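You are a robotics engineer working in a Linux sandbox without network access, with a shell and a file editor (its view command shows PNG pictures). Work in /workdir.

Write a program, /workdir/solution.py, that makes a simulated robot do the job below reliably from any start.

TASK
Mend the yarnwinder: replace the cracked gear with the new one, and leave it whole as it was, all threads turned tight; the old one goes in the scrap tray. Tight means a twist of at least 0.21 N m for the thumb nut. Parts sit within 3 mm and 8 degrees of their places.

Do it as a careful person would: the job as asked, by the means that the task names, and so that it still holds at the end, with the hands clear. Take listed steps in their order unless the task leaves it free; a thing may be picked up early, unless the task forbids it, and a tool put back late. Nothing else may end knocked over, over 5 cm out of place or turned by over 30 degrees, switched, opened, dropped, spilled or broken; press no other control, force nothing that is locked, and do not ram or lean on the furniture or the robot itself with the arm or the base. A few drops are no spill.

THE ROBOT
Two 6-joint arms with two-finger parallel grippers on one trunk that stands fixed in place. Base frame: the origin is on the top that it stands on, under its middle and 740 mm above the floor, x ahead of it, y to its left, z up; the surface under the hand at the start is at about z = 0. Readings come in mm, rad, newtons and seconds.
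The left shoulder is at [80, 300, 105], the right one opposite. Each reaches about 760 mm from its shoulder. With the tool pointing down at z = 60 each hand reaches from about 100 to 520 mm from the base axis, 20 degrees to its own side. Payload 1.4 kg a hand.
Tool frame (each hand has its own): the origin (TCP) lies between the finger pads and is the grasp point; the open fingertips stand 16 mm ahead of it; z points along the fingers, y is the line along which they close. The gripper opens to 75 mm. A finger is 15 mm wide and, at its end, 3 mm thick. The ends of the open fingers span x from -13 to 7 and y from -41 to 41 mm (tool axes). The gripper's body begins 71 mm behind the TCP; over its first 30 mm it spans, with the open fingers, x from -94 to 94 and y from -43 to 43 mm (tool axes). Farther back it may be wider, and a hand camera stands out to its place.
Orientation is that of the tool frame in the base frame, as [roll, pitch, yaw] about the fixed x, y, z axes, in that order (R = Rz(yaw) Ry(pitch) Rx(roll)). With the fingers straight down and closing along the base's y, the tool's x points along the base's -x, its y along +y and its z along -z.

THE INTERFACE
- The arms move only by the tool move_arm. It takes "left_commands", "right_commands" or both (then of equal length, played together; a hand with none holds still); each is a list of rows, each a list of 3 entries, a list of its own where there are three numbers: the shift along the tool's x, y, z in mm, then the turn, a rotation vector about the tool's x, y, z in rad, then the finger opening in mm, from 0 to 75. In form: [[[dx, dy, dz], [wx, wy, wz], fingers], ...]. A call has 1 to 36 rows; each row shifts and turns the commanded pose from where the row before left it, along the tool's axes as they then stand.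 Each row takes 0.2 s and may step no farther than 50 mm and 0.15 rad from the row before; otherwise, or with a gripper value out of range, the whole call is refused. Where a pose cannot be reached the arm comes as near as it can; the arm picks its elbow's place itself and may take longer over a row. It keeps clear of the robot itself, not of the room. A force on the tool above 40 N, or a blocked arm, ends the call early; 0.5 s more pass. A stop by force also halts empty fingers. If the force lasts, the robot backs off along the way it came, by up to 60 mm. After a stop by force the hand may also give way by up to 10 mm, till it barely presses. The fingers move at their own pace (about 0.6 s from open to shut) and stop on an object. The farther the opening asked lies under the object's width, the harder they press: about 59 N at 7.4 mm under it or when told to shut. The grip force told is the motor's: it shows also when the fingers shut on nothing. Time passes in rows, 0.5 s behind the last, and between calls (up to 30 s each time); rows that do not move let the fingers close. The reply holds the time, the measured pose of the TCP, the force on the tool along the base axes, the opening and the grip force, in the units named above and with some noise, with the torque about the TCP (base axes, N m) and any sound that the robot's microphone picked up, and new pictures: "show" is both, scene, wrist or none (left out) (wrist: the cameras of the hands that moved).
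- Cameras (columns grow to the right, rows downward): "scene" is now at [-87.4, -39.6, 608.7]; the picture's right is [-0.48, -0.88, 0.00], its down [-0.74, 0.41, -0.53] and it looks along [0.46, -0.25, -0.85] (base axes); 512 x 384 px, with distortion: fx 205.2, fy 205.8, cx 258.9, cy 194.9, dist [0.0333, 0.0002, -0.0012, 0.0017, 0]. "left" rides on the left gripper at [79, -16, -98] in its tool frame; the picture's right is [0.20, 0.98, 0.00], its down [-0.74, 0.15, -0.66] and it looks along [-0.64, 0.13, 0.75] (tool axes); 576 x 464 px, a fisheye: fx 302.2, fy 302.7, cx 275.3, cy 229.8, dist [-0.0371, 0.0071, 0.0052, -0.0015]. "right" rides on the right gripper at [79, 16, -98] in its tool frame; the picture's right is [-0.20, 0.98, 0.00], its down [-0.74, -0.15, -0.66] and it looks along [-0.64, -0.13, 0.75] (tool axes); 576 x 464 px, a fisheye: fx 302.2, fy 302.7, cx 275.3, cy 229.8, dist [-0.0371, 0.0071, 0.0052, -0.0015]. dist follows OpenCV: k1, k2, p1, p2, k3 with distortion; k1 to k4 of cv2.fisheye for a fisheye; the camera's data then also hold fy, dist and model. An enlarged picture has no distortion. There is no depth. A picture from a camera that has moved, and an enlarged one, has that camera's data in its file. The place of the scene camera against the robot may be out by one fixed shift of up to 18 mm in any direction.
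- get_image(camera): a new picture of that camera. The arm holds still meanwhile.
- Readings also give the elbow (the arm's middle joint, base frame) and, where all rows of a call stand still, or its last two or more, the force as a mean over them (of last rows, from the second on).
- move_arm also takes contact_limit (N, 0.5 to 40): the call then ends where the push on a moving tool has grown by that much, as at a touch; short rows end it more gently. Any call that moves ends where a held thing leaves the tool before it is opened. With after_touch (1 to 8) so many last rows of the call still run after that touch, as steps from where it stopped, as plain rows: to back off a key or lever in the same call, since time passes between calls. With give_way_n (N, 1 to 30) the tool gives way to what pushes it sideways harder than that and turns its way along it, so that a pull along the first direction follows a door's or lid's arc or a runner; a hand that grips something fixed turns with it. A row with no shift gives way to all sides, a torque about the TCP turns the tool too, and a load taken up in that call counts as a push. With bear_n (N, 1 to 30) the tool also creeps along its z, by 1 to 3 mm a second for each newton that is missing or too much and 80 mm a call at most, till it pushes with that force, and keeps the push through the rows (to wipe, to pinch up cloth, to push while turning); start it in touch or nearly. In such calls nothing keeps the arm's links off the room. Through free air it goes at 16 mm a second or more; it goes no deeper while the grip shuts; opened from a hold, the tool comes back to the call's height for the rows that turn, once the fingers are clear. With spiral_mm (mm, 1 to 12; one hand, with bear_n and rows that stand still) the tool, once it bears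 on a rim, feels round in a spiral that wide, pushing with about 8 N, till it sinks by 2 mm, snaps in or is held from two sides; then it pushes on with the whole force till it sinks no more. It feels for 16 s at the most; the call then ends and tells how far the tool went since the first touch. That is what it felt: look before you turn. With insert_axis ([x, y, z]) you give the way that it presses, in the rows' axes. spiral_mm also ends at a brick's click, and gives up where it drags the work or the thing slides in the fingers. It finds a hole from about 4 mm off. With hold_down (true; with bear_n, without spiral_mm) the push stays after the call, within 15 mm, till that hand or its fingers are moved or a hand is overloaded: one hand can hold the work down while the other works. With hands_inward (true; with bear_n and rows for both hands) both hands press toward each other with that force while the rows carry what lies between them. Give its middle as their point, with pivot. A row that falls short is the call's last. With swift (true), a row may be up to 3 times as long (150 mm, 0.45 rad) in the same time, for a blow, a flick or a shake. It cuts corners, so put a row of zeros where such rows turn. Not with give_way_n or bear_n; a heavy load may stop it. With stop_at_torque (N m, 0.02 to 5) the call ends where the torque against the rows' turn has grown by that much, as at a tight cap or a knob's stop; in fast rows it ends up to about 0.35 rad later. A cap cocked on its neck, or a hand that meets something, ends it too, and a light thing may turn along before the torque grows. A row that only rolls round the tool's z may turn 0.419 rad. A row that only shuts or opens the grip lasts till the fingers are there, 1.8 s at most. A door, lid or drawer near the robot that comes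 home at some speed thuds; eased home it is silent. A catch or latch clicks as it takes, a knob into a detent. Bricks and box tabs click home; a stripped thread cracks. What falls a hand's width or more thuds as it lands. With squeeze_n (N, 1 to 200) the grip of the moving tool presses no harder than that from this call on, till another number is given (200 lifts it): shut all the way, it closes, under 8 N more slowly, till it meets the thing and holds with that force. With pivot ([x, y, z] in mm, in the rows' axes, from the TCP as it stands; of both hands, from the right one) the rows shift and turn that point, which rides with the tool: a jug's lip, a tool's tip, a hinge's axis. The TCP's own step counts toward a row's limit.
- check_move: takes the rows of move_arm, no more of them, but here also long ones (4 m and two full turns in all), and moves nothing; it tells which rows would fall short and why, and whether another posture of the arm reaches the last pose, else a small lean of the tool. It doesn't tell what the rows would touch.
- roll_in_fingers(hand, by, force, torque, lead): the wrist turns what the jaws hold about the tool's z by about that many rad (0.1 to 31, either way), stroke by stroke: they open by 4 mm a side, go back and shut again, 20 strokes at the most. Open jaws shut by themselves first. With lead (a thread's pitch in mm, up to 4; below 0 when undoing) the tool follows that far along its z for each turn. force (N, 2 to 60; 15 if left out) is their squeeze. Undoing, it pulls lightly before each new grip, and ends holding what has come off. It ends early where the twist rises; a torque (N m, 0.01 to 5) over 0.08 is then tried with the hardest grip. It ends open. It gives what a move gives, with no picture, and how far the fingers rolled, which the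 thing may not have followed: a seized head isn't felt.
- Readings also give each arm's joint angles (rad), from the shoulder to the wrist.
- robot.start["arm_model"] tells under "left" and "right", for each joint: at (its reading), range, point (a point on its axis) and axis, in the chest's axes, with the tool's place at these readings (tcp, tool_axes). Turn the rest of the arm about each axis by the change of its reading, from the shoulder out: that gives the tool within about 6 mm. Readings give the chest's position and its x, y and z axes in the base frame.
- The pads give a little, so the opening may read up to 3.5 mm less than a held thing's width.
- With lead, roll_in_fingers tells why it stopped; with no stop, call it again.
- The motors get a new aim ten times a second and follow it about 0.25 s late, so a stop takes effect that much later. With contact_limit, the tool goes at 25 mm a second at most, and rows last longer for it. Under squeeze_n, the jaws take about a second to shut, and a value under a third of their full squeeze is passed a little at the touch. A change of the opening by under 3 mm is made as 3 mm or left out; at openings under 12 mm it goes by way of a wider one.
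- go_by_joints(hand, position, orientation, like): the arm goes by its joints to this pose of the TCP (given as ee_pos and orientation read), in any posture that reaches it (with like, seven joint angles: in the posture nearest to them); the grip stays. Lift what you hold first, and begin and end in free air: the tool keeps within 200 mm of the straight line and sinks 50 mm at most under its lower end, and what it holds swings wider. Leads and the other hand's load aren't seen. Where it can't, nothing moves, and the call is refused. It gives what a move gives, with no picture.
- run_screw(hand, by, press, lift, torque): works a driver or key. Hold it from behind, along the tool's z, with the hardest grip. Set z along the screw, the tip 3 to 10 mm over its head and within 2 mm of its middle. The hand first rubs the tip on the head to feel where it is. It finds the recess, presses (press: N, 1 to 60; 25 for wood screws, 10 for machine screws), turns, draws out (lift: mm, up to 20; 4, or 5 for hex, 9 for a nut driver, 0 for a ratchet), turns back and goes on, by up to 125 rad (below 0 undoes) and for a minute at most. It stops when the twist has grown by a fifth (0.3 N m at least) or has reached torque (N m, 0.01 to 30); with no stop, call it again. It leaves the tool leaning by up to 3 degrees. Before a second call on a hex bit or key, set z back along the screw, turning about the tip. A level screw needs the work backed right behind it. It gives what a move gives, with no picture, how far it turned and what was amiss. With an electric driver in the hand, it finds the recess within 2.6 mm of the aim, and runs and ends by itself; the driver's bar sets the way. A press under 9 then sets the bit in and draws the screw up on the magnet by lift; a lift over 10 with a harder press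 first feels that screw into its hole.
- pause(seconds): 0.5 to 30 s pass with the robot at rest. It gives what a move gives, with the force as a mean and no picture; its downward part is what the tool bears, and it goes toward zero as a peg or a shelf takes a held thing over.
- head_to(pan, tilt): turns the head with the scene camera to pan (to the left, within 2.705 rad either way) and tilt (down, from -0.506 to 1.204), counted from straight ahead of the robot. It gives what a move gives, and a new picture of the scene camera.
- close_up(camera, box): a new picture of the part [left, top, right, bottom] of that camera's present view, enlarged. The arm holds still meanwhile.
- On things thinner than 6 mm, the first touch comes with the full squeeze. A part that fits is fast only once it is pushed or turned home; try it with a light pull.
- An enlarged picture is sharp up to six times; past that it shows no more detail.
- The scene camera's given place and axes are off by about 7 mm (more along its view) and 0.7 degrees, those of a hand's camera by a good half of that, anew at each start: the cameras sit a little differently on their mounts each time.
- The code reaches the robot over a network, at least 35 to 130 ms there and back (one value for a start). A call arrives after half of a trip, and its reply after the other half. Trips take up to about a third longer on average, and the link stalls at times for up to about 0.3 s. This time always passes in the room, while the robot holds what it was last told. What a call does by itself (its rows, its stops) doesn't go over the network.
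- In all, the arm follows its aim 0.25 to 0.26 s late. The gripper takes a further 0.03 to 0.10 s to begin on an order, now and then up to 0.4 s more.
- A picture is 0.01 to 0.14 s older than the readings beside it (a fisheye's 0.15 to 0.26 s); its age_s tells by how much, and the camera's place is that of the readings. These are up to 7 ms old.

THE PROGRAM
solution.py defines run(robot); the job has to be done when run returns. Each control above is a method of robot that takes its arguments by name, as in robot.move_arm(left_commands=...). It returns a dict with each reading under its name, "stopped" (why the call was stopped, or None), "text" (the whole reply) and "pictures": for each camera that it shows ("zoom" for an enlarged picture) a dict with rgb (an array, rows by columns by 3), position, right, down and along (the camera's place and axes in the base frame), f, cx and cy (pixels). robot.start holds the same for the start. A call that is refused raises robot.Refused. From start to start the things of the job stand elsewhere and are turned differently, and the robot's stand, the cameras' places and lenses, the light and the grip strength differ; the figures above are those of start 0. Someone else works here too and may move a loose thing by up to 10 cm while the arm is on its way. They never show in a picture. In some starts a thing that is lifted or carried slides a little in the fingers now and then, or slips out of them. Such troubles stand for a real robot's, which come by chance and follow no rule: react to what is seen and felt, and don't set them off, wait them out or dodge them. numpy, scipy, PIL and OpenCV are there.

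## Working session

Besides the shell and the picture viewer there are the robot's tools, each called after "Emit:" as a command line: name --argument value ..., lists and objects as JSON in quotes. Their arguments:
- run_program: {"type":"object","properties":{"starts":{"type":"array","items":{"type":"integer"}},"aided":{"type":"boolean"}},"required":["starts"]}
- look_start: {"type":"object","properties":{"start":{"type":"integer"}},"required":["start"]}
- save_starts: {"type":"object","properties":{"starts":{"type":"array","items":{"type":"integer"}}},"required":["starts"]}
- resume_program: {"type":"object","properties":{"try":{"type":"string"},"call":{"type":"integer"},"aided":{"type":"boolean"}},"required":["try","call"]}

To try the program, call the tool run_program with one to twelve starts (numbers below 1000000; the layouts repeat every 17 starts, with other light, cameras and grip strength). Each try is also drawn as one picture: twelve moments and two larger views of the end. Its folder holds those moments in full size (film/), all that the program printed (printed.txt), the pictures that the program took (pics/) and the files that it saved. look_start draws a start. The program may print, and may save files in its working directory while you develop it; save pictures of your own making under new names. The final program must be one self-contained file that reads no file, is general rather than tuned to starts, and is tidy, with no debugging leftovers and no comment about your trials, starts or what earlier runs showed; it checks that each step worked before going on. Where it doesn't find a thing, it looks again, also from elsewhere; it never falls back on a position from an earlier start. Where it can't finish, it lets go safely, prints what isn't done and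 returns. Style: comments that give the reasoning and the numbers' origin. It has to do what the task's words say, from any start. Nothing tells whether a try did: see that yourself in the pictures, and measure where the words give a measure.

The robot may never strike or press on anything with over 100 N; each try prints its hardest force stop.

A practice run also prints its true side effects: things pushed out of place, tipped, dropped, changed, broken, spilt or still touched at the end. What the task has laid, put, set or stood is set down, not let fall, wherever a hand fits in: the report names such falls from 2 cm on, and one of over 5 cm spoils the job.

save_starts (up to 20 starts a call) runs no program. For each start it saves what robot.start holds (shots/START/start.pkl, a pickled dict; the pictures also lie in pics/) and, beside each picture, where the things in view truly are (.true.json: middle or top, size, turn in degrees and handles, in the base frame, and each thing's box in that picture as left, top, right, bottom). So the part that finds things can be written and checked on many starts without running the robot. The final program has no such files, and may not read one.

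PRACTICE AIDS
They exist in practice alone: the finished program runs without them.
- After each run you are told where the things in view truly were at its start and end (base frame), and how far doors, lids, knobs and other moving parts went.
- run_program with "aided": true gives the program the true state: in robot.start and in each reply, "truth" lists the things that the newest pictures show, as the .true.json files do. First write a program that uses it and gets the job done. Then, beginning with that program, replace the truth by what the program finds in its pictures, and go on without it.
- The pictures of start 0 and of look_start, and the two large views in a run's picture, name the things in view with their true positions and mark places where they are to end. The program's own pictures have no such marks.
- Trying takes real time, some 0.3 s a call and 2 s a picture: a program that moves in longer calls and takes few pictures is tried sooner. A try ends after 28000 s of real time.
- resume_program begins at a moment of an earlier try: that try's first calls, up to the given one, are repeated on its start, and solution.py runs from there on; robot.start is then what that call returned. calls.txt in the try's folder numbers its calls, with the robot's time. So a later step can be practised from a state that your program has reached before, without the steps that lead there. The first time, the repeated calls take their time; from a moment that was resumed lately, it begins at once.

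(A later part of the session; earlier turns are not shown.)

```bash
cd /workdir && cat src/a_geom.py src/b_shape.py src/d_parts.py
```

```text
from contextlib import suppress
from functools import cached_property

import cv2
import numpy as np
from scipy.linalg import cho_factor, cho_solve
from scipy.ndimage import gaussian_filter1d
from scipy.sparse.csgraph import dijkstra
from scipy.spatial import ConvexHull
from scipy.spatial.transform import Rotation

# Lengths are in mm, angles in rad; a pose is a 4 x 4 matrix.
DEG = np.pi / 180
UP = np.array([0.0, 0.0, 1.0])


def pose(p=(0, 0, 0), turn=(0, 0, 0)):
    """The pose at p, turned by a rotation vector."""
    T = np.eye(4)
    T[:3, :3] = cv2.Rodrigues(np.array(turn, float))[0]
    T[:3, 3] = p
    return T


def upright(x=0.0, y=0.0, z=0.0, yaw=0.0):
    return pose((x, y, z), (0, 0, yaw))


def inv(T):
    U = np.eye(4)
    U[:3, :3] = T[:3, :3].T
    U[:3, 3] = -T[:3, :3].T @ T[:3, 3]
    return U


def carry(T, points):
    return np.asarray(points, float) @ T[:3, :3].T + T[:3, 3]


def rotvec(R):
    return Rotation.from_matrix(R[:3, :3]).as_rotvec()


def nudged(T, step):
    """T shifted by step[:3] and turned about its own origin by step[3:], both in the outer frame."""
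    U = pose(T[:3, 3] + step[:3], step[3:6])
    U[:3, :3] = U[:3, :3] @ T[:3, :3]
    return U


def gap(A, B):
    """The step that nudges B into A."""
    return np.r_[A[:3, 3] - B[:3, 3], rotvec(A[:3, :3] @ B[:3, :3].T)]


def raised(T, height):
    return pose((0, 0, height)) @ T


def poses_of(steps):
    T = np.tile(np.eye(4), (len(steps), 1, 1))
    T[:, :3, :3], T[:, :3, 3] = Rotation.from_rotvec(steps[:, 3:]).as_matrix(), steps[:, :3]
    return T


def nudged_all(poses, steps):
    """As nudged, for many poses, many steps or both."""
    moves = poses_of(np.atleast_2d(steps))
    T = moves @ poses
    T[:, :3, 3] = poses[..., :3, 3] + moves[:, :3, 3]
    return T


def unit(v):
    return v / np.maximum(np.linalg.norm(v, axis=-1, keepdims=True), 1e-9)


def wrap(angle, period=2 * np.pi):
    return (angle + period / 2) % period - period / 2


def yaw_of(T):
    return np.arctan2(T[1, 0] - T[0, 1], T[0, 0] + T[1, 1])


def tilt_of(T):
    return np.arccos(np.clip(T[2, 2], -1, 1))


def level(T, z=0.0):
    """The upright pose at height z that lies under T."""
    return upright(*T[:2, 3], z, yaw_of(T))


class Picture:
    """A picture with its lens, and the camera's pose as the robot reads it."""

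    def __init__(self, data):
        self.rgb = np.asarray(data["rgb"], np.float32)
        self.size = np.array(self.rgb.shape[1::-1])
        self.f = np.array([data["f"], data.get("fy", data["f"])])
        self.centre = np.array([data["cx"], data["cy"]])
        self.model = data.get("model")
        self.dist = np.array(data.get("dist", np.zeros(5)), float)
        u, _, v = np.linalg.svd(np.array([data["right"], data["down"], data["along"]], float).T)
        self.read = pose(data["position"])
        self.read[:3, :3] = u @ v
        self.blurred = {}

    def project(self, P):
        """Pixels of points in the camera's frame."""
        k = self.dist
        if self.model == "fisheye":
            r = np.maximum(np.hypot(P[..., 0], P[..., 1]), 1e-9)
            a = np.minimum(np.arctan2(r, P[..., 2]), 1.3)
            a2 = a * a
            xy = P[..., :2] * (a * (1 + a2 * (k[0] + a2 * (k[1] + a2 * (k[2] + a2 * k[3])))) / r)[..., None]
        else:
            xy = P[..., :2] / np.maximum(P[..., 2:], 1e-3)
            if self.model:
                x, y = xy[..., 0], xy[..., 1]
                r2 = x * x + y * y
                g = 1 + r2 * (k[0] + r2 * (k[1] + r2 * k[4]))
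                xy = np.stack([x * g + 2 * k[2] * x * y + k[3] * (r2 + 2 * x * x),
                               y * g + k[2] * (r2 + 2 * y * y) + 2 * k[3] * x * y], -1)
        return xy * self.f + self.centre

    def rays(self, pixels):
        """Unit rays in the camera's frame."""
        xy = ((np.asarray(pixels, float) - self.centre) / self.f).reshape(-1, 1, 2)
        if self.model == "fisheye":
            xy = cv2.fisheye.undistortPoints(xy, np.eye(3), self.dist)
        elif self.model:
            xy = cv2.undistortPoints(xy, np.eye(3), self.dist)
        return unit(np.c_[xy.reshape(-1, 2), np.ones(len(xy))])

    def shows(self, P, margin=4):
        """Which points lie in the picture; a fisheye's is black beyond 62 degrees."""
        px = self.project(P)
        inside = ((px > margin) & (px < self.size - 1 - margin)).all(-1)
        return inside & (unit(P)[..., 2] > np.cos(60 * DEG))

    def box_round(self, P, margin, least, most):
        """A square in the picture round these points, from least to most pixels out from its middle."""
        px = np.clip(self.project(P), 0, self.size)
        half = np.clip(np.ptp(px, axis=0).max() / 2 + margin, least, most)
        middle = np.clip((px.min(0) + px.max(0)) / 2, half, self.size - half)
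        return [*(middle - half), *(middle + half)]

    def at(self, pixels, image=None):
        pixels = np.asarray(pixels, np.float32)
        flat = pixels.reshape(len(pixels), -1, 2)
        out = cv2.remap(self.rgb if image is None else image, flat, None, cv2.INTER_LINEAR,
                        borderMode=cv2.BORDER_REPLICATE)
        return out.reshape(pixels.shape[:-1] + (-1,))

    def slopes(self, blur):
        """Slopes of the blurred log colour, along the rows and down the columns."""
        if blur not in self.blurred:
            image = cv2.GaussianBlur(np.log(self.rgb + DARK), (0, 0), blur)
            self.blurred[blur] = np.gradient(image, axis=1), np.gradient(image, axis=0)
        return self.blurred[blur]


# ---------------------------------------------------------------- shapes

# Typical RGB of each material. Only their ratios are used, so light and colour cast drop out.
COLOURS = {
    "table": (160, 156, 140), "beech": (172, 138, 76), "walnut": (105, 68, 44), "steel": (135, 128, 115),
    "brass": (150, 105, 22), "red": (135, 36, 30), "knob": (170, 135, 78), "green": (66, 130, 70),
    "blue": (38, 72, 112), "black": (52, 50, 46), "ochre": (135, 108, 36), "orange": (180, 72, 18),
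    "slate": (90, 93, 90), "finger": (48, 46, 42), "bore": (60, 44, 32),
}
MATERIALS = list(COLOURS)
# Log colour as two hue axes and brightness; shading changes brightness, so that counts less.
HUE_AXES = np.array([[0.707, -0.707, 0], [0.408, 0.408, -0.816], [0.2, 0.2, 0.2]])
DARK = 12.0  # added before the logarithm, to keep the grain of dark pixels down
TONES = np.log(np.array([COLOURS[m] for m in MATERIALS]) + DARK) @ HUE_AXES.T


def turned(profile, x=0.0, y=0.0, sides=32, phase=0.0):
    """Corners of a convex lathe shape with the profile [(radius, z), ...]."""
    a = phase + np.arange(sides) * 2 * np.pi / sides
    return np.vstack([np.c_[x + r * np.cos(a), y + r * np.sin(a), np.full(sides, z)] for r, z in profile])


def block(x0, x1, y0, y1, z0, z1, bevel=0.0):
    """Corners of a box with bevelled edges."""
    out = []
    for sx, sy, sz in np.ndindex(2, 2, 2):
        corner = np.array([(x0, x1)[sx], (y0, y1)[sy], (z0, z1)[sz]], float)
        inward = bevel * (1 - 2 * np.array([sx, sy, sz]))
        out += [corner + inward * keep for keep in 1 - np.eye(3)]
    return np.array(out)


def teeth(count, sections, phase=0.0):
    """One convex piece a tooth, from its corners (radius, half width, z)."""
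    one = [(r, side * w, z) for r, w, z in sections for side in (1, -1)]
    return [carry(upright(yaw=phase + 2 * np.pi * i / count), one) for i in range(count)]


def skin(corners, spacing):
    """Points all over a convex piece, about `spacing` apart."""
    hull = ConvexHull(corners)
    points = [hull.points[hull.vertices]]
    for a, b, c in hull.points[hull.simplices]:
        n = int(2 * np.ptp([a, b, c], axis=0).max() / spacing) + 1
        i, j = np.triu_indices(n + 1)
        points.append(a + np.outer(i, b - a) / n + np.outer(n - j, c - a) / n)
    points = np.vstack(points)
    return points[np.unique(np.round(points / spacing), axis=0, return_index=True)[1]]


def solid(corners):
    """The upright cylinder or the box round a piece: middle, half sizes and rounding of the corners."""
    middle, half = (corners.max(0) + corners.min(0)) / 2, np.ptp(corners, axis=0) / 2
    radius = np.hypot(*(corners - middle)[:, :2].T).max()
    if radius < 1.16 * half[:2].min():
        return middle, np.array([0, 0, half[2]]), radius
    return middle, half, 0.0


class Shape:
    """A rigid thing made of convex pieces, with sample points along its edges.

    pieces: [(corners, material, trust)]; trust weighs the piece's edges, 0 lets it only hide things.
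    bores: [(x, y, radius)], upright holes through a flat shape.
    bulk: coarser pieces to keep clear of, where the true ones are many.
    """

    def __init__(self, pieces, bores=(), bulk=None, spacing=2.0):
        self.bulk = bulk or [piece[0] for piece in pieces]
        self.solids = [solid(corners) for corners in self.bulk]
        self.planes, self.material, balls, rows = [], [], [], []
        for corners, material, trust in pieces:
            hull = ConvexHull(corners)
            self.planes.append(np.unique(hull.equations.round(5), axis=0))
            self.material.append(MATERIALS.index(material))
            middle = (corners.max(0) + corners.min(0)) / 2
            balls.append(np.r_[middle, np.linalg.norm(corners - middle, axis=1).max()])
            if trust:
                rows += self._edge_rows(hull, spacing, trust)
        self.corners = np.vstack([piece[0] for piece in pieces])
        self.balls, self.bores, self.height = np.array(balls), bores, self.corners[:, 2].max()
        for x, y, radius in bores:
            for a in np.linspace(0, 2 * np.pi, int(4 * np.pi * radius / spacing), endpoint=False):
                c, s = np.cos(a), np.sin(a)
                rows += [[x + radius * c, y + radius * s, z, -s, c, 0, *UP, *-UP, 1, 0.5] for z in (0, self.height)]
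        rows = np.array(rows).reshape(-1, 14)
        self.point, self.tangent, self.face_a, self.face_b = np.split(rows[:, :12], 4, axis=1)
        self.sharp, self.trust = rows[:, 12] > 0, rows[:, 13]

    @staticmethod
    def _edge_rows(hull, spacing, trust):
        rows, normal = [], hull.equations[:, :3]
        for i, (corners, neighbours) in enumerate(zip(hull.simplices, hull.neighbors)):
            for k, j in enumerate(neighbours):
                bend = normal[i] @ normal[j]
                if j < i or bend > 0.99999:
                    continue
                a, b = hull.points[np.delete(corners, k)]
                length = np.linalg.norm(b - a)
                n = max(1, round(length / spacing))
                weight = trust * min(1.0, length / n / spacing)
                rows += [[*(a + (b - a) * (m + 0.5) / n), *((b - a) / length), *normal[i], *normal[j],
                          bend < 0.8, weight] for m in range(n)]
        return rows

    @cached_property
    def skin(self):
        return np.vstack([skin(corners, 8.0) for corners in self.bulk])

    @cached_property
    def footprint(self):
        """Points of the shape's shadow from above, 3 mm over its foot."""
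        points = np.c_[self.skin[:, :2], np.full(len(self.skin), 3)]
        return points[np.unique(np.round(points / 18), axis=0, return_index=True)[1]]

    def distance(self, points):
        """Signed distance of points (..., 3) from the bulk."""
        nearest = np.full(points.shape[:-1], np.inf)
        for middle, half, rounding in self.solids:
            x, y, z = np.moveaxis(np.abs(points - middle) - half, -1, 0)
            side = np.hypot(np.maximum(x, 0), np.maximum(y, 0)) + np.minimum(np.maximum(x, y), 0) - rounding
            distance = np.hypot(np.maximum(side, 0), np.maximum(z, 0)) + np.minimum(np.maximum(side, z), 0)
            nearest = np.minimum(nearest, distance)
        return nearest

    def cast(self, origin, rays):
        """Distance to the first piece along each ray (inf for none), and its material."""
        depth, material = np.full(len(rays), np.inf), np.zeros(len(rays), int)
        to = self.balls[:, :3] - origin
        near = (to * to).sum(1) - (rays @ to.T) ** 2 < self.balls[:, 3] ** 2
        for k in np.flatnonzero(near.any(0)):
            i, planes = np.flatnonzero(near[:, k]), self.planes[k]
            slope = rays[i] @ planes[:, :3].T
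            t = -(planes[:, :3] @ origin + planes[:, 3]) / np.where(slope == 0, 1e-12, slope)
            enter, leave = np.where(slope < 0, t, -np.inf).max(1), np.where(slope < 0, np.inf, t).min(1)
            hit = (enter < leave) & (enter > 0) & (enter < depth[i])
            depth[i[hit]], material[i[hit]] = enter[hit], self.material[k]
        for x, y, radius in self.bores:
            t = (np.array([[self.height], [0]]) - origin[2]) / np.minimum(rays[:, 2], -1e-6)
            enters, leaves = np.linalg.norm(origin[:2] - (x, y) + t[..., None] * rays[:, :2], axis=2) < radius + 0.1
            depth[enters], material[enters] = np.where(leaves, np.inf, t[1])[enters], MATERIALS.index("bore")
        return depth, material


def cast(things, rays):
    """Casts rays from the camera at things, a list of (shape, pose in the camera's frame).

    Gives depth, material and the index of the thing hit; whatever is not modelled counts as table.
    """
    depth, material, owner = np.full(len(rays), np.inf), np.zeros(len(rays), int), np.full(len(rays), -1)
    for k, (shape, T) in enumerate(things):
        d, m = shape.cast(inv(T)[:3, 3], rays @ T[:3, :3])
        closer = d < depth
        depth[closer], material[closer], owner[closer] = d[closer], m[closer], k
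    return depth, material, owner


class Outline:
    """The edges that a picture should show of things[k], with the change of colour across each."""

    def __init__(self, picture, things, k, creases=True, most=700):
        shape, T = things[k]
        self.picture = picture
        sight = shape.point - inv(T)[:3, 3]
        a, b = (sight * shape.face_a).sum(1) < 0, (sight * shape.face_b).sum(1) < 0
        i = np.flatnonzero((a != b) | (a & b & shape.sharp & creases))
        i = i[picture.shows(carry(T, shape.point[i]))]
        thinning = max(1.0, len(i) / most)
        i = i[np.arange(0, len(i) - 0.5, thinning).astype(int)]
        P, tangent = carry(T, shape.point[i]), shape.tangent[i] @ T[:3, :3].T
        across = np.cross(unit(P), tangent)
        foreshortening = np.linalg.norm(across, axis=1)
        across = unit(across)
        # Rays 0.8 mm to either side of an edge tell what meets there.
        rays = unit(np.vstack([P, P - 0.8 * across, P + 0.8 * across]))
        depth, material, owner = (found.reshape(3, -1) for found in cast(things, rays))
        depth -= np.linalg.norm(P, axis=1)
        change = TONES[material[2]] - TONES[material[1]]
        coloured = np.linalg.norm(change, axis=1) > 0.15
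        seen = (depth[0] > -0.7) & ((depth > -8) | (owner == k)).all(0) & (foreshortening > 0.3) & (coloured | creases)
        self.point, self.across = shape.point[i][seen], across[seen] @ T[:3, :3]
        self.outward = np.where(depth[2] > depth[1], 1.0, -1.0)[seen]
        self.change, self.coloured = unit(change[seen]), coloured[seen]
        self.weight = (thinning * shape.trust[i] * foreshortening * np.where(coloured, 1.0, 0.3))[seen]

    def pixels(self, T):
        """Each edge point's pixel, its unit normal there, and the pixels per mm across it."""
        px = self.picture.project(carry(T, self.point))
        step = self.picture.project(carry(T, self.point + 0.1 * self.across)) - px
        return px, unit(step), np.linalg.norm(step, axis=1) * 10

    def response(self, slope):
        """How well slopes of log colour (edge, ..., 3) agree with the expected edges."""
        slope = slope @ HUE_AXES.T
        shape = (-1,) + (1,) * (slope.ndim - 2)
        along = (slope * self.change.reshape(shape + (3,))).sum(-1)
        return np.where(self.coloured.reshape(shape), along, np.abs(slope[..., 2]))

    def shift(self, T, U):
        """How many pixels each edge moves across itself when the thing goes from T to U."""
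        px, normal, _ = self.pixels(T)
        return ((self.picture.project(carry(U, self.point)) - px) * normal).sum(1)

    def agreement(self, poses, blur, T):
        """For many poses of the thing near T at once: the summed edge strength under the outline."""
        normal = self.pixels(T)[1]
        P = np.einsum("kij,nj->nki", poses[:, :3, :3], self.point) + poses[:, :3, 3]
        px = self.picture.project(P)
        du, dv = (self.picture.at(px, image) for image in self.picture.slopes(blur))
        r = self.response(du * normal[:, None, :1] + dv * normal[:, None, 1:])
        return self.weight @ (np.tanh(r * blur / 0.12) * self.picture.shows(P))

    def match(self, T, reach):
        """Searches reach pixels to both sides of each edge; keeps where the best edge lies."""
        px, normal, self.scale = self.pixels(T)
        s = np.arange(-int(reach) - 3, int(reach) + 4)
        line = px[:, None] + s[:, None] * normal[:, None]
        side = normal[:, None, ::-1] * (1, -1)
        profile = sum(self.picture.at(line + k * side) for k in (-1, 0, 1)) / 3
        slope = gaussian_filter1d(profile, 0.9, axis=1, order=1, mode="nearest")
        r = self.response(slope / (gaussian_filter1d(profile, 4, axis=1, mode="nearest") + DARK))
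        peak = (r[:, 1:-1] >= r[:, :-2]) & (r[:, 1:-1] > r[:, 2:]) & (np.abs(s[1:-1]) <= reach + 0.5)
        j = 1 + (peak * np.maximum(r[:, 1:-1], 0) * np.exp(-0.5 * (s[1:-1] / (0.7 * reach)) ** 2)).argmax(1)
        n = np.arange(len(j))
        low, top, high = r[n, j - 1], r[n, j], r[n, j + 1]
        self.found = peak[n, j - 1] & (top > np.where(self.coloured, 0.025, 0.012))
        shift = s[j] + np.clip(0.5 * (low - high) / np.minimum(low - 2 * top + high, -1e-9), -1, 1)
        self.normal, self.target = normal, px + shift[:, None] * normal

    def misfit(self, T):
        """Distance in pixels from each edge point to the edge that match found for it."""
        return ((self.picture.project(carry(T, self.point)) - self.target) * self.normal).sum(1)


# ---------------------------------------------------------------- the winder and the hand

def finger(side):
    """One finger in the tool frame, shut; sections (z, near x, far x, inner y, near and far outer y)."""
    sections = [(15.2, 6.6, -5, 0, 2.7, 2), (-10.3, 6.3, -27.4, 0.5, 7.4, 4), (-54.4, 6.6, -48, 4, 25.5, 10)]
    a, b, c = ([(near, side * inner, z), (far, side * inner, z), (near, side * thick, z), (far, side * thin, z)]
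               for z, near, far, inner, thick, thin in sections)
    return Shape([(np.array(a + b), "finger", 1), (np.array(b + c), "finger", 0.5)], spacing=1.0)


FINGERS = {1: finger(1), -1: finger(-1)}
PALM = Shape([(block(-70, 14, -45, 45, -90, -48), "finger", 0)])
# The body as the task gives it, the slab that carries the fingers, the camera, and the wrist on its roll axis.
BODY = np.vstack([skin(block(-94, 94, -43, 43, -101, -71), 14), skin(block(-85, 10, -43, 43, -71, -55), 10),
                  skin(block(60, 105, -40, 40, -135, -90), 20), skin(turned([(45, -100), (45, -230)], -44, 0, 12), 25)])


def hand_skin(opening):
    return np.vstack([BODY] + [FINGERS[s].skin + (0, s * opening / 2, 0) for s in (1, -1)])


def wheel(material, count, root, z, phase=0.0):
    """A gear wheel of module 3, 10 mm thick from z up. Its teeth are pointed at both ends."""
    full, end = [(-0.5, 2.2), (3.4, 1.9), (6.2, 0.75)], [(-0.5, 1.2), (3.4, 0.8), (6.1, 0.15)]
    sections = [(root + r, w, z + h) for outline, heights in ((full, (1.4, 8.6)), (end, (0, 10)))
                for r, w in outline for h in heights]
    return [(piece, material, 1) for piece in [turned([(root, z), (root, z + 10)], sides=48)] + teeth(count, sections, phase)]


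def shaft(material, radius, z):
    """A round hub from z up, and on it the hexagon of 16 mm that drives the crank or the cone."""
    return [(turned([(radius, z), (radius, 48.7), (radius - 1.2, 50)]), material, 1),
            (turned([(9.24, 50), (9.24, 62), (7.5, 64)], sides=6, phase=30 * DEG), material, 0.5)]


def big_gear(material):
    return Shape(wheel(material, 24, 32.3, 0) + shaft(material, 12, 10),
                 bulk=[turned([(38.5, 0), (38.5, 10)]), turned([(12, 10), (12, 50)]), turned([(9.3, 50), (9.3, 64)])])


# Each part stands on its foot at z = 0. In the winder's frame the bar runs along y and the crank points along -x.
STUD_Y, GEAR_Y, PINION_Y = 125.0, 52.0, -45.4
PLATE = block(-52, 52, -150, 150, -0.4, 18, 1.75)
PINS = ([turned([(9, 18), (9, 56)], 0, y) for y in (STUD_Y, -STUD_Y)]
        + [turned([(3.9, foot), (3.9, top - 1.6), (2.9, top)], 0, y, 16)
           for y, foot, top in ((STUD_Y, 56, 86), (-STUD_Y, 56, 86), (GEAR_Y, 18, 94), (0, 18, 67.3))])
YARN_GUIDE = [turned([(1.5, 18), (1.5, 105)], 45, -86.7, 8),
              carry(pose((45, -86.7, 116), (0, 90 * DEG, 0)), turned([(11, -1.5), (11, 1.5)], sides=12))]
BASE = Shape([(PLATE, "beech", 1)]
             + [(turned([(3.8, 18), (3.8, 18.6), (2.3, 19.8)], x, y, 16), "steel", 1) for x in (38, -38) for y in (135, -135)]
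             + [(turned([(9.1, 18), (9.1, 18.5)], 0, y), "brass", 0) for y in (GEAR_Y, 0)]
             + [(piece, "steel", 0.3) for piece in PINS] + [(piece, "steel", 0) for piece in YARN_GUIDE],
             bulk=[PLATE] + PINS + YARN_GUIDE)
BAR = Shape([(block(-21, 21, -143, 143, 0, 11, 0.4), "walnut", 1)],
            [(0, y, r) for y, r in ((STUD_Y, 4.7), (GEAR_Y, 12.8), (0, 4.7), (PINION_Y, 11), (-STUD_Y, 4.7))])
FLUTE = [(r - bevel, w, z) for r, w in ((14.8, 0.4), (13.5, 2.7)) for bevel, z in ((0.6, 5), (0, 5.6), (0, 14.4), (0.6, 15))]
NUT = Shape([(piece, "brass", 1) for piece in teeth(16, FLUTE)]
            + [(turned([(13.5, 5), (13.5, 15)]), "brass", 0), (turned([(9, 0), (9, 5)]), "brass", 0)],
            bulk=[turned([(9, 0), (9, 5)]), turned([(14.8, 5), (14.8, 15)])], spacing=1.2)
CONE = Shape([(turned([(40, 0), (40, 3.4)], sides=48), "green", 1), (turned([(20.5, 3.4), (14.5, 82.3), (12.5, 84.3)]), "green", 1)])
CAP = Shape([(turned([(10.9, 0), (10.9, 11.8), (8.4, 14.6)]), "black", 1)], spacing=1.2)
CRANK = Shape([(turned([(15, 0), (15, 14)]), "red", 1), (block(-47.6, 0, -7.6, 7.6, 0, 7, 0.6), "red", 1),
               (turned([(7.9, 7), (7.9, 37.5), (5, 42.4)], -40.3, 0, 24), "knob", 1)])
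OLD_GEAR, NEW_GEAR = big_gear("ochre"), big_gear("orange")
DOUBLE = Shape(wheel("blue", 20, 26.2, 12) + [(turned([(9.8, 22), (9.8, 35)]), "blue", 1), (turned([(15, 0), (15, 12)]), "blue", 0)],
               bulk=[turned([(17.4, 0), (17.4, 12)]), turned([(32.4, 12), (32.4, 22)]), turned([(9.8, 22), (9.8, 35)])])
PINION = Shape(wheel("black", 10, 11, 12, 18 * DEG) + shaft("black", 10.1, 0),
               bulk=[turned([(17.3, 12), (17.3, 22)]), turned([(10.1, 0), (10.1, 64)])])
TRAY_FLOOR = 4.0
POSTS = [turned([(7, 0), (7, 28)], x, y, 16) for x, y in ((-58, -68), (58, -68), (58, 68), (-58, 68))]
TRAY = Shape([(np.vstack([POSTS[k - 1], POSTS[k]]), "slate", 1) for k in range(4)]
             + [(block(-58, 58, -68, 68, 0, TRAY_FLOOR), "slate", 0)],
             bulk=[block(-65, 65, -75, 75, 0, TRAY_FLOOR)] + [block(x - 2, x + 2, -75, 75, 0, 28) for x in (-63, 63)]
             + [block(-65, 65, y - 2, y + 2, 0, 28) for y in (-73, 73)])
LEAFLET = Shape([(block(0, 3, -210, 210, 0, 298), "table", 1)])
LEAN = pose(turn=(0, 27.5 * DEG, 0))
STAND = Shape([(turned([(55, 0), (55, 600)], 10, 0, 12), "finger", 0)]
              + [(block(28, 100, y - 103, y + 103, 0, 8), "finger", 0) for y in (300, -300)]
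              + [(turned([(55, 0), (55, 170)], 65, y, 12), "finger", 0) for y in (300, -300)])
```

```bash
cd /workdir && cat src/c_fit.py src/e_arm.py
```

```text
# ---------------------------------------------------------------- fitting shapes to pictures

BLURS = (1.3, 2.0, 3.0, 4.5, 7.0)


def spread(shift, turn):
    """Covariance of a pose from its standard deviations (mm and degrees; one number or three)."""
    return np.diag(np.r_[np.ones(3) * shift, np.ones(3) * turn * DEG] ** 2 + np.r_[[1e-6] * 3, [1e-10] * 3])


class Fit:
    """Moves a rigid group of things until its outline lies on the edges in pictures from one viewpoint.

    group and others are lists of (shape, pose in the camera's frame). The unknown is a step about the
    frame `about` (in the camera's frame too) whose prior has the covariance `doubt`.
    """

    def __init__(self, pictures, group, others, about, doubt, creases=False):
        self.pictures, self.group, self.others = pictures, group, others
        self.about, self.doubt, self.creases = about, doubt, creases
        self.step = np.zeros(6)
        self.information, self.pull = np.zeros((6, 6)), np.zeros(6)
        self.quality, self.length = 0.0, 0.0

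    def motion(self, step=None):
        step = self.step if step is None else step
        return self.about @ pose(step[:3], step[3:]) @ inv(self.about)

    def outlines(self, picture, most):
        things = [(shape, self.motion() @ T) for shape, T in self.group] + self.others
        lines = [(Outline(picture, things, k, self.creases, most), T) for k, (_, T) in enumerate(self.group)]
        return [(line, T) for line, T in lines if len(line.point) > 1]

    def search(self, count=500):
        """Draws steps from the prior, then ever nearer to the best ones, and tries them on ever sharper edges."""
        rng = np.random.default_rng(0)
        root = np.linalg.cholesky(self.doubt)
        steps, width = 1.2 * rng.standard_normal((2 * count, 6)) @ root.T, 1.0
        steps[0] = 0
        while True:
            lines = self.outlines(self.pictures[0], 120 // len(self.group) + 40)
            if not lines:
                return self
            weight = sum(line.weight.sum() for line, _ in lines)
            # How far, in pixels, this round's steps scatter the edges.
            scatter = width * np.sqrt(sum(line.weight @ line.shift(self.motion() @ T, self.motion(self.step + d) @ T) ** 2
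                                          for line, T in lines for d in root.T) / weight)
            blur = BLURS[min(np.searchsorted(BLURS, scatter / 4), len(BLURS) - 1)]
            motions = self.about @ poses_of(steps) @ inv(self.about)
            score = sum(line.agreement(motions @ T, blur, self.motion() @ T) for line, T in lines) / weight
            best = steps[np.argsort(0.003 * (np.linalg.solve(root, steps.T) ** 2).sum(0) - score)[:count // 25]]
            self.step = best[0]
            if scatter < 2.5:
                return self
            width *= 0.45
            steps = np.vstack([best, np.repeat(best, 25, 0) + width * rng.standard_normal((25 * len(best), 6)) @ root.T])

    def refine(self, reaches=(7, 5, 4, 3, 3)):
        """Robust least squares; reaches are the search ranges in pixels of the first picture."""
        prior = np.linalg.inv(self.doubt)
        for reach in reaches:
            lines = []
            for picture in self.pictures:
                wide = reach * max(1.0, picture.f[0] / self.pictures[0].f[0]) ** 0.75
                for line, T in self.outlines(picture, 500):
                    line.match(self.motion() @ T, wide)
                    lines.append((line, T, wide))
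            if not lines:
                self.quality = self.length = 0.0
                return self
            scale = np.concatenate([line.scale for line, _, _ in lines])
            weight = np.concatenate([line.weight for line, _, _ in lines])
            found = np.concatenate([line.found for line, _, _ in lines])
            outward = np.concatenate([line.outward for line, _, _ in lines])
            outlier = np.concatenate([np.full(len(line.scale), wide / 2.5) for line, _, wide in lines])
            # An edge is good to 0.4 px and the model to 0.2 mm; errors are alike over some five points.
            variance = 5 * (0.4 ** 2 + (0.2 * scale) ** 2)

            def misfit(step):
                motion = self.motion(step)
                return np.concatenate([line.misfit(motion @ T) for line, T, _ in lines])

            for _ in range(3):
                r = misfit(self.step)
                J = np.array([(misfit(self.step + d) - r) / d.sum() for d in np.diag([1e-2] * 3 + [1e-4] * 3)])
                w = weight * found / variance / (1 + (r / outlier) ** 2) ** 2
                # Blur and the model also make a whole outline some 0.3 mm too wide or narrow, which tells nothing.
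                swell = 0.3 * scale * outward
                Jw = J * w - np.outer(J @ (w * swell), w * swell) / (1 + w @ swell ** 2)
                self.information = Jw @ J.T
                self.pull = self.information @ self.step - Jw @ r
                self.step = np.linalg.solve(self.information + prior, self.pull)
            good = weight * found * (np.abs(misfit(self.step)) < np.maximum(1.2, 0.7 * scale))
            self.length, self.quality = good.sum(), good.sum() / weight.sum()
        return self

    def surprise(self):
        """The step's size in standard deviations of the prior."""
        return np.sqrt(self.step @ np.linalg.solve(self.doubt, self.step))


# ---------------------------------------------------------------- one arm

class Chain:
    """An arm's kinematics from robot.start["arm_model"], for many postures at once."""

    def __init__(self, start, side):
        model = start["arm_model"][side]
        chest = pose(start["chest position"])
        chest[:3, :3] = np.array(start["chest axes"]).T
        self.real = np.flatnonzero(np.linalg.norm(model["axis"], axis=1) > 0.5)
        self.zero, self.range = np.array(model["at"])[self.real], np.array(model["range"])[self.real]
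        self.point = carry(chest, np.array(model["point"])[self.real])
        self.axis = unit(np.array(model["axis"])[self.real] @ chest[:3, :3].T)
        self.tool = pose(model["tcp"])
        self.tool[:3, :3] = Rotation.from_matrix(np.array(model["tool_axes"]).T).as_matrix()
        self.tool = chest @ self.tool

    def forward(self, q):
        """Tool poses, their Jacobians, and the pose of each link relative to the start."""
        T = np.tile(np.eye(4), (len(q), 1, 1))
        links, axes, points = [], [], []
        for i, (axis, point) in enumerate(zip(self.axis, self.point)):
            axes.append(T[:, :3, :3] @ axis)
            points.append(T[:, :3, :3] @ point + T[:, :3, 3])
            K, angle = np.cross(np.eye(3), axis), (q[:, i] - self.zero[i])[:, None, None]
            joint = np.tile(np.eye(4), (len(q), 1, 1))
            joint[:, :3, :3] += np.sin(angle) * K + (1 - np.cos(angle)) * (K @ K)
            joint[:, :3, 3] = point - joint[:, :3, :3] @ point
            T = T @ joint
            links.append(T)
        T = T @ self.tool
        axes, points = np.stack(axes, 1), np.stack(points, 1)
        J = np.concatenate([np.cross(axes, T[:, None, :3, 3] - points), axes], 2)
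        return T, J.transpose(0, 2, 1), links

    def solve(self, goals):
        """Joint angles for tool poses, and how far (rad) each posture is from its nearest joint limit."""
        goals = np.asarray(goals).reshape(-1, 4, 4)
        q = np.tile(self.zero, (len(goals), 1))
        wrist = goals[:, :3] @ inv(self.tool) @ np.r_[self.point[5], 1] - self.point[0]
        swing = np.arctan2(wrist[:, 1], wrist[:, 0])
        q[:, 0] = swing * self.axis[0, 2]
        q[:, 5] = wrap(hand_yaw(goals) - swing) * np.sign(self.axis[5, 2])
        lever = np.array([1, 1, 1, 200, 200, 200.0])
        for _ in range(14):
            T, J, _ = self.forward(q)
            turn = Rotation.from_matrix(goals[:, :3, :3] @ T[:, :3, :3].transpose(0, 2, 1)).as_rotvec()
            error, J = np.c_[goals[:, :3, 3] - T[:, :3, 3], turn] * lever, J * lever[:, None]
            if np.abs(error).max() < 0.05:
                break
            Jt = J.transpose(0, 2, 1)
            step = np.linalg.solve(Jt @ J + 50 * np.eye(6), Jt @ error[..., None])[..., 0]
            q += step / np.maximum(1, np.abs(step).max(1, keepdims=True) / 0.5)
        room = np.minimum(q - self.range[:, 0], self.range[:, 1] - q)
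        # The arm is stretched straight at an elbow reading of 0.25 or so, and is of no use near there.
        room[:, 2] -= 0.4
        return q, np.where(np.abs(error).max(1) < 0.5, room.min(1), -1.0)


class Drift:
    """Learns where the tool truly is, against its reading, from sightings of the winder.

    The error is a Gaussian process over the joint angles: fixed errors of the arm's foot, links and
    joint zeros, a part that bends smoothly with the posture, and play, which fades as the arm travels.
    """

    def __init__(self, chain):
        self.chain = chain
        self.seen, self.errors, self.noise, self.gram = [], [], [], np.zeros((0, 0))

    def _describe(self, q, travel):
        (T,), (J,), links = self.chain.forward(q[None])

        def rigid(link, point, shift, turn):
            R, arm = link[:3, :3], T[:3, 3] - carry(link, point)
            columns = np.block([[R, np.cross(R.T, arm).T], [np.zeros((3, 3)), R]])
            return columns * np.r_[np.ones(3) * shift, np.ones(3) * turn * DEG]

        # The foot's share includes the error of the winder's place as the scene camera gave it.
        fixed = [rigid(np.eye(4), self.chain.point[0], (14, 14, 3), (0.7, 0.7, 1.0)), J * 2 * DEG]
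        fixed += [rigid(link[0], point, 1.0, 0.3) for link, point in zip(links, self.chain.point)]
        return q, travel, np.hstack(fixed), J * DEG

    @staticmethod
    def _kernel(many, one):
        q, travel, fixed, J = (np.array(column) for column in zip(*many))
        apart = (q - one[0]) ** 2
        bend = 1.5 ** 2 * np.exp(-0.5 * apart / 1.2 ** 2) + 0.5 ** 2 * np.exp(-0.5 * apart.sum(1, keepdims=True) / 0.8 ** 2)
        fade = np.exp(-np.abs(travel - one[1]) / 80)[:, None]
        K = fixed @ one[2].T + (J * (bend + 0.08 ** 2 * fade)[:, None]) @ one[3].T
        return (K + fade[..., None] * spread(0.2, 0.05)).reshape(-1, 6)

    def add(self, q, travel, error, noise):
        one = self._describe(q, travel)
        self.seen.append(one)
        self.errors.append(error)
        column = self._kernel(self.seen, one)
        column[-6:] += noise
        self.gram = np.block([[self.gram, column[:-6]], [column.T]])
        self.factor = cho_factor(self.gram)
        self.weights = cho_solve(self.factor, np.concatenate(self.errors))

    def error(self, q, travel):
        if not self.seen:
            return np.zeros(6)
        return self._kernel(self.seen, self._describe(q, travel)).T @ self.weights

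    def doubt(self, q, travel):
        one = self._describe(q, travel)
        own = self._kernel([one], one)
        if not self.seen:
            return own
        k = self._kernel(self.seen, one)
        return own - k.T @ cho_solve(self.factor, k)


def eased(rows):
    """Shares of a way that would take so many rows at full speed, starting and ending gently."""
    count = max(1, int(np.ceil(rows)) + 2 * (rows > 0.5))
    speed = np.minimum(1, np.minimum(np.arange(count) + 0.7, count - 0.5 - np.arange(count)) / 2)
    return np.cumsum(speed) / speed.sum()


class Arm:
    """Moves one hand in true coordinates. The robot does not tell its commanded pose, so that is tracked."""

    def __init__(self, robot, side):
        self.robot, self.side = robot, side
        self.chain = Chain(robot.start, side)
        self.drift = Drift(self.chain)
        self.travel, self.read = 0.0, None
        self.take(robot.start)
        self.command, self.opening = self.read.copy(), 75.0
        self.parked = self.calibrated = False
        self.held, self.hold = None, None  # the part in the fingers, and its pose in the tool frame
        self.mount = inv(self.read) @ Picture(robot.start["pictures"][side]).read

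    def take(self, reply):
        """Keeps the readings of a reply."""
        self.reply = reply
        read = pose(reply[self.side + "_ee_pos"])
        read[:3, :3] = Rotation.from_euler("xyz", reply[self.side + "_orientation"]).as_matrix()
        if self.read is not None:
            self.travel += self.length(read, self.read)
        self.read = read
        self.q = np.array(reply[self.side + "_joint angles"])[self.chain.real]
        self.width = reply[self.side + "_width"]
        self.force = np.array(reply.get(self.side + "_mean force", reply[self.side + "_ft_force"]))
        self.moment = np.array(reply[self.side + "_moment"])

    @staticmethod
    def length(A, B):
        """A distance between poses that counts a turn at a lever of 100 mm."""
        return np.linalg.norm(gap(A, B) * [1, 1, 1, 100, 100, 100])

    def bearing(self, point):
        """The direction of a point from the arm's foot."""
        return np.arctan2(*(point - self.chain.point[0])[1::-1])

    @property
    def tool(self):
        """Where the tool truly is."""
        return nudged(self.read, self.drift.error(self.q, self.travel))

    def reading_for(self, T):
        """What the arm would read with its tool truly at T."""
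        read, travel = T, self.travel + self.length(T, self.tool)
        for _ in range(2):
            read = nudged(T, -self.drift.error(self.chain.solve(read)[0][0], travel))
        return read

    def send(self, commands, rest=2, **options):
        """Plays commanded poses (or a new opening) one a row, then still rows. False if the arm was stopped."""
        commands = list(commands) + [None] * rest
        for i in range(0, len(commands), 36):
            rows, command = [], self.command
            for T in commands[i:i + 36]:
                step = np.eye(4)
                if np.ndim(T):
                    step, command = inv(command) @ T, pose(T[:3, 3], rotvec(T))
                elif T is not None:
                    self.opening = T
                rows.append([step[:3, 3].tolist(), rotvec(step).tolist(), float(self.opening)])
            self.take(self.robot.move_arm(**{self.side + "_commands": rows}, **options))
            self.command = command
            if self.reply["stopped"] or "out of reach" in self.reply["text"]:
                self.command = self.read.copy()
                return False
        return True

    def glide(self, commands, pace=30.0, **options):
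        """Runs to each commanded pose at `pace` mm a row, easing in and out so that no corner is cut."""
        rows = []
        for start, end in zip([self.command] + commands, commands):
            step = gap(end, start)
            # A row may turn by 0.15 rad; 0.11 leaves room for the easing.
            rows += [nudged(start, step * share)
                     for share in eased(max(np.linalg.norm(step[:3]) / pace, np.linalg.norm(step[3:]) / 0.11))]
        return self.send(rows, **options)

    def go(self, poses, pace=30.0, **options):
        """Moves the tool through true poses in free air."""
        done = self.glide([self.reading_for(T) for T in poses], pace, **options)
        # What is left between command and reading is friction, which changes, and sag, which stays.
        self.command = nudged(self.command, 0.6 * gap(self.read, self.command))
        return done

    def offset(self, step):
        """The command for a true step from here; what friction or a touch holds back stays as it is."""
        goal = self.reading_for(nudged(self.tool, np.r_[step, np.zeros(6 - len(step))]))
        return nudged(self.command, gap(goal, self.reading_for(self.tool)))

    def shift(self, step, pace=10.0, **options):
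        return self.glide([self.offset(step)], pace, **options)

    def settle(self, T, within=0.6, tries=4):
        """Corrects the command until the tool lies at T; friction leaves it 1 to 2 mm off at first."""
        for _ in range(tries):
            error = gap(T, self.tool)
            if np.linalg.norm(error * [1, 1, 0.4, 0, 0, 0]) < within and np.linalg.norm(error[3:]) < 0.8 * DEG:
                return
            if not self.shift(error * [0.8, 0.8, 0.8, 0.5, 0.5, 0.5], rest=1):
                return

    def bear(self, force, commands=(), rest=2, **options):
        """Presses straight down with a force while the commands play."""
        self.send(commands, rest, bear_n=force, insert_axis=(-self.tool[2, :3]).tolist(), **options)
        self.command = self.read.copy()

    def grip(self, opening, **options):
        """A stop on force halts the fingers too, so they are asked again."""
        return any(self.send([opening], rest=2, **options) for _ in range(3))

    def picture(self, box=None):
        return snap(self.robot, self.side, box)

    def limbs(self):
        """The whole arm, rather too thick, as (shape, pose): this is what it may hide from the head's camera."""
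        links, tool = self.chain.forward(self.q[None])[2], self.tool
        joints = [carry(link[0], point) + (tool - self.read)[:3, 3] for link, point in zip(links, self.chain.point)]
        ends = [joints[0] * (1, 1, 0), *joints[1:5], carry(tool, (-44, 0, -90))]
        ball = turned([(30, -52), (60, 0), (30, 52)], sides=8)
        pieces = [np.vstack([a + ball, b + ball]) for a, b in zip(ends, ends[1:])]
        pieces += [carry(tool, block(-75, 15, -55, 55, -100, 18)), carry(tool, block(0, 110, -40, 40, -135, -80))]
        return Shape([(piece, "finger", 0) for piece in pieces]), np.eye(4)

    def hand_shapes(self):
        """The fingers and the palm in the hand camera's frame."""
        T = inv(self.mount)
        return [(FINGERS[s], T @ pose((0, s * self.width / 2, 0))) for s in (1, -1)] + [(PALM, T)]


def snap(robot, camera, box=None):
    if box is None:
        return Picture(robot.get_image(camera=camera)["pictures"][camera])
    return Picture(robot.close_up(camera=camera, box=[int(v) for v in box])["pictures"]["zoom"])


def hand_yaw(T):
    return np.arctan2(-T[..., 0, 1], T[..., 1, 1])


def hand_pose(point, yaw, pitch=0.0):
    """The tool pose with the middle of the fingertips at point, leaning its fingers forward by pitch."""
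    return upright(*point, yaw) @ pose(turn=(0, np.pi - pitch, 0)) @ pose((-1, 0, -15.2))
```

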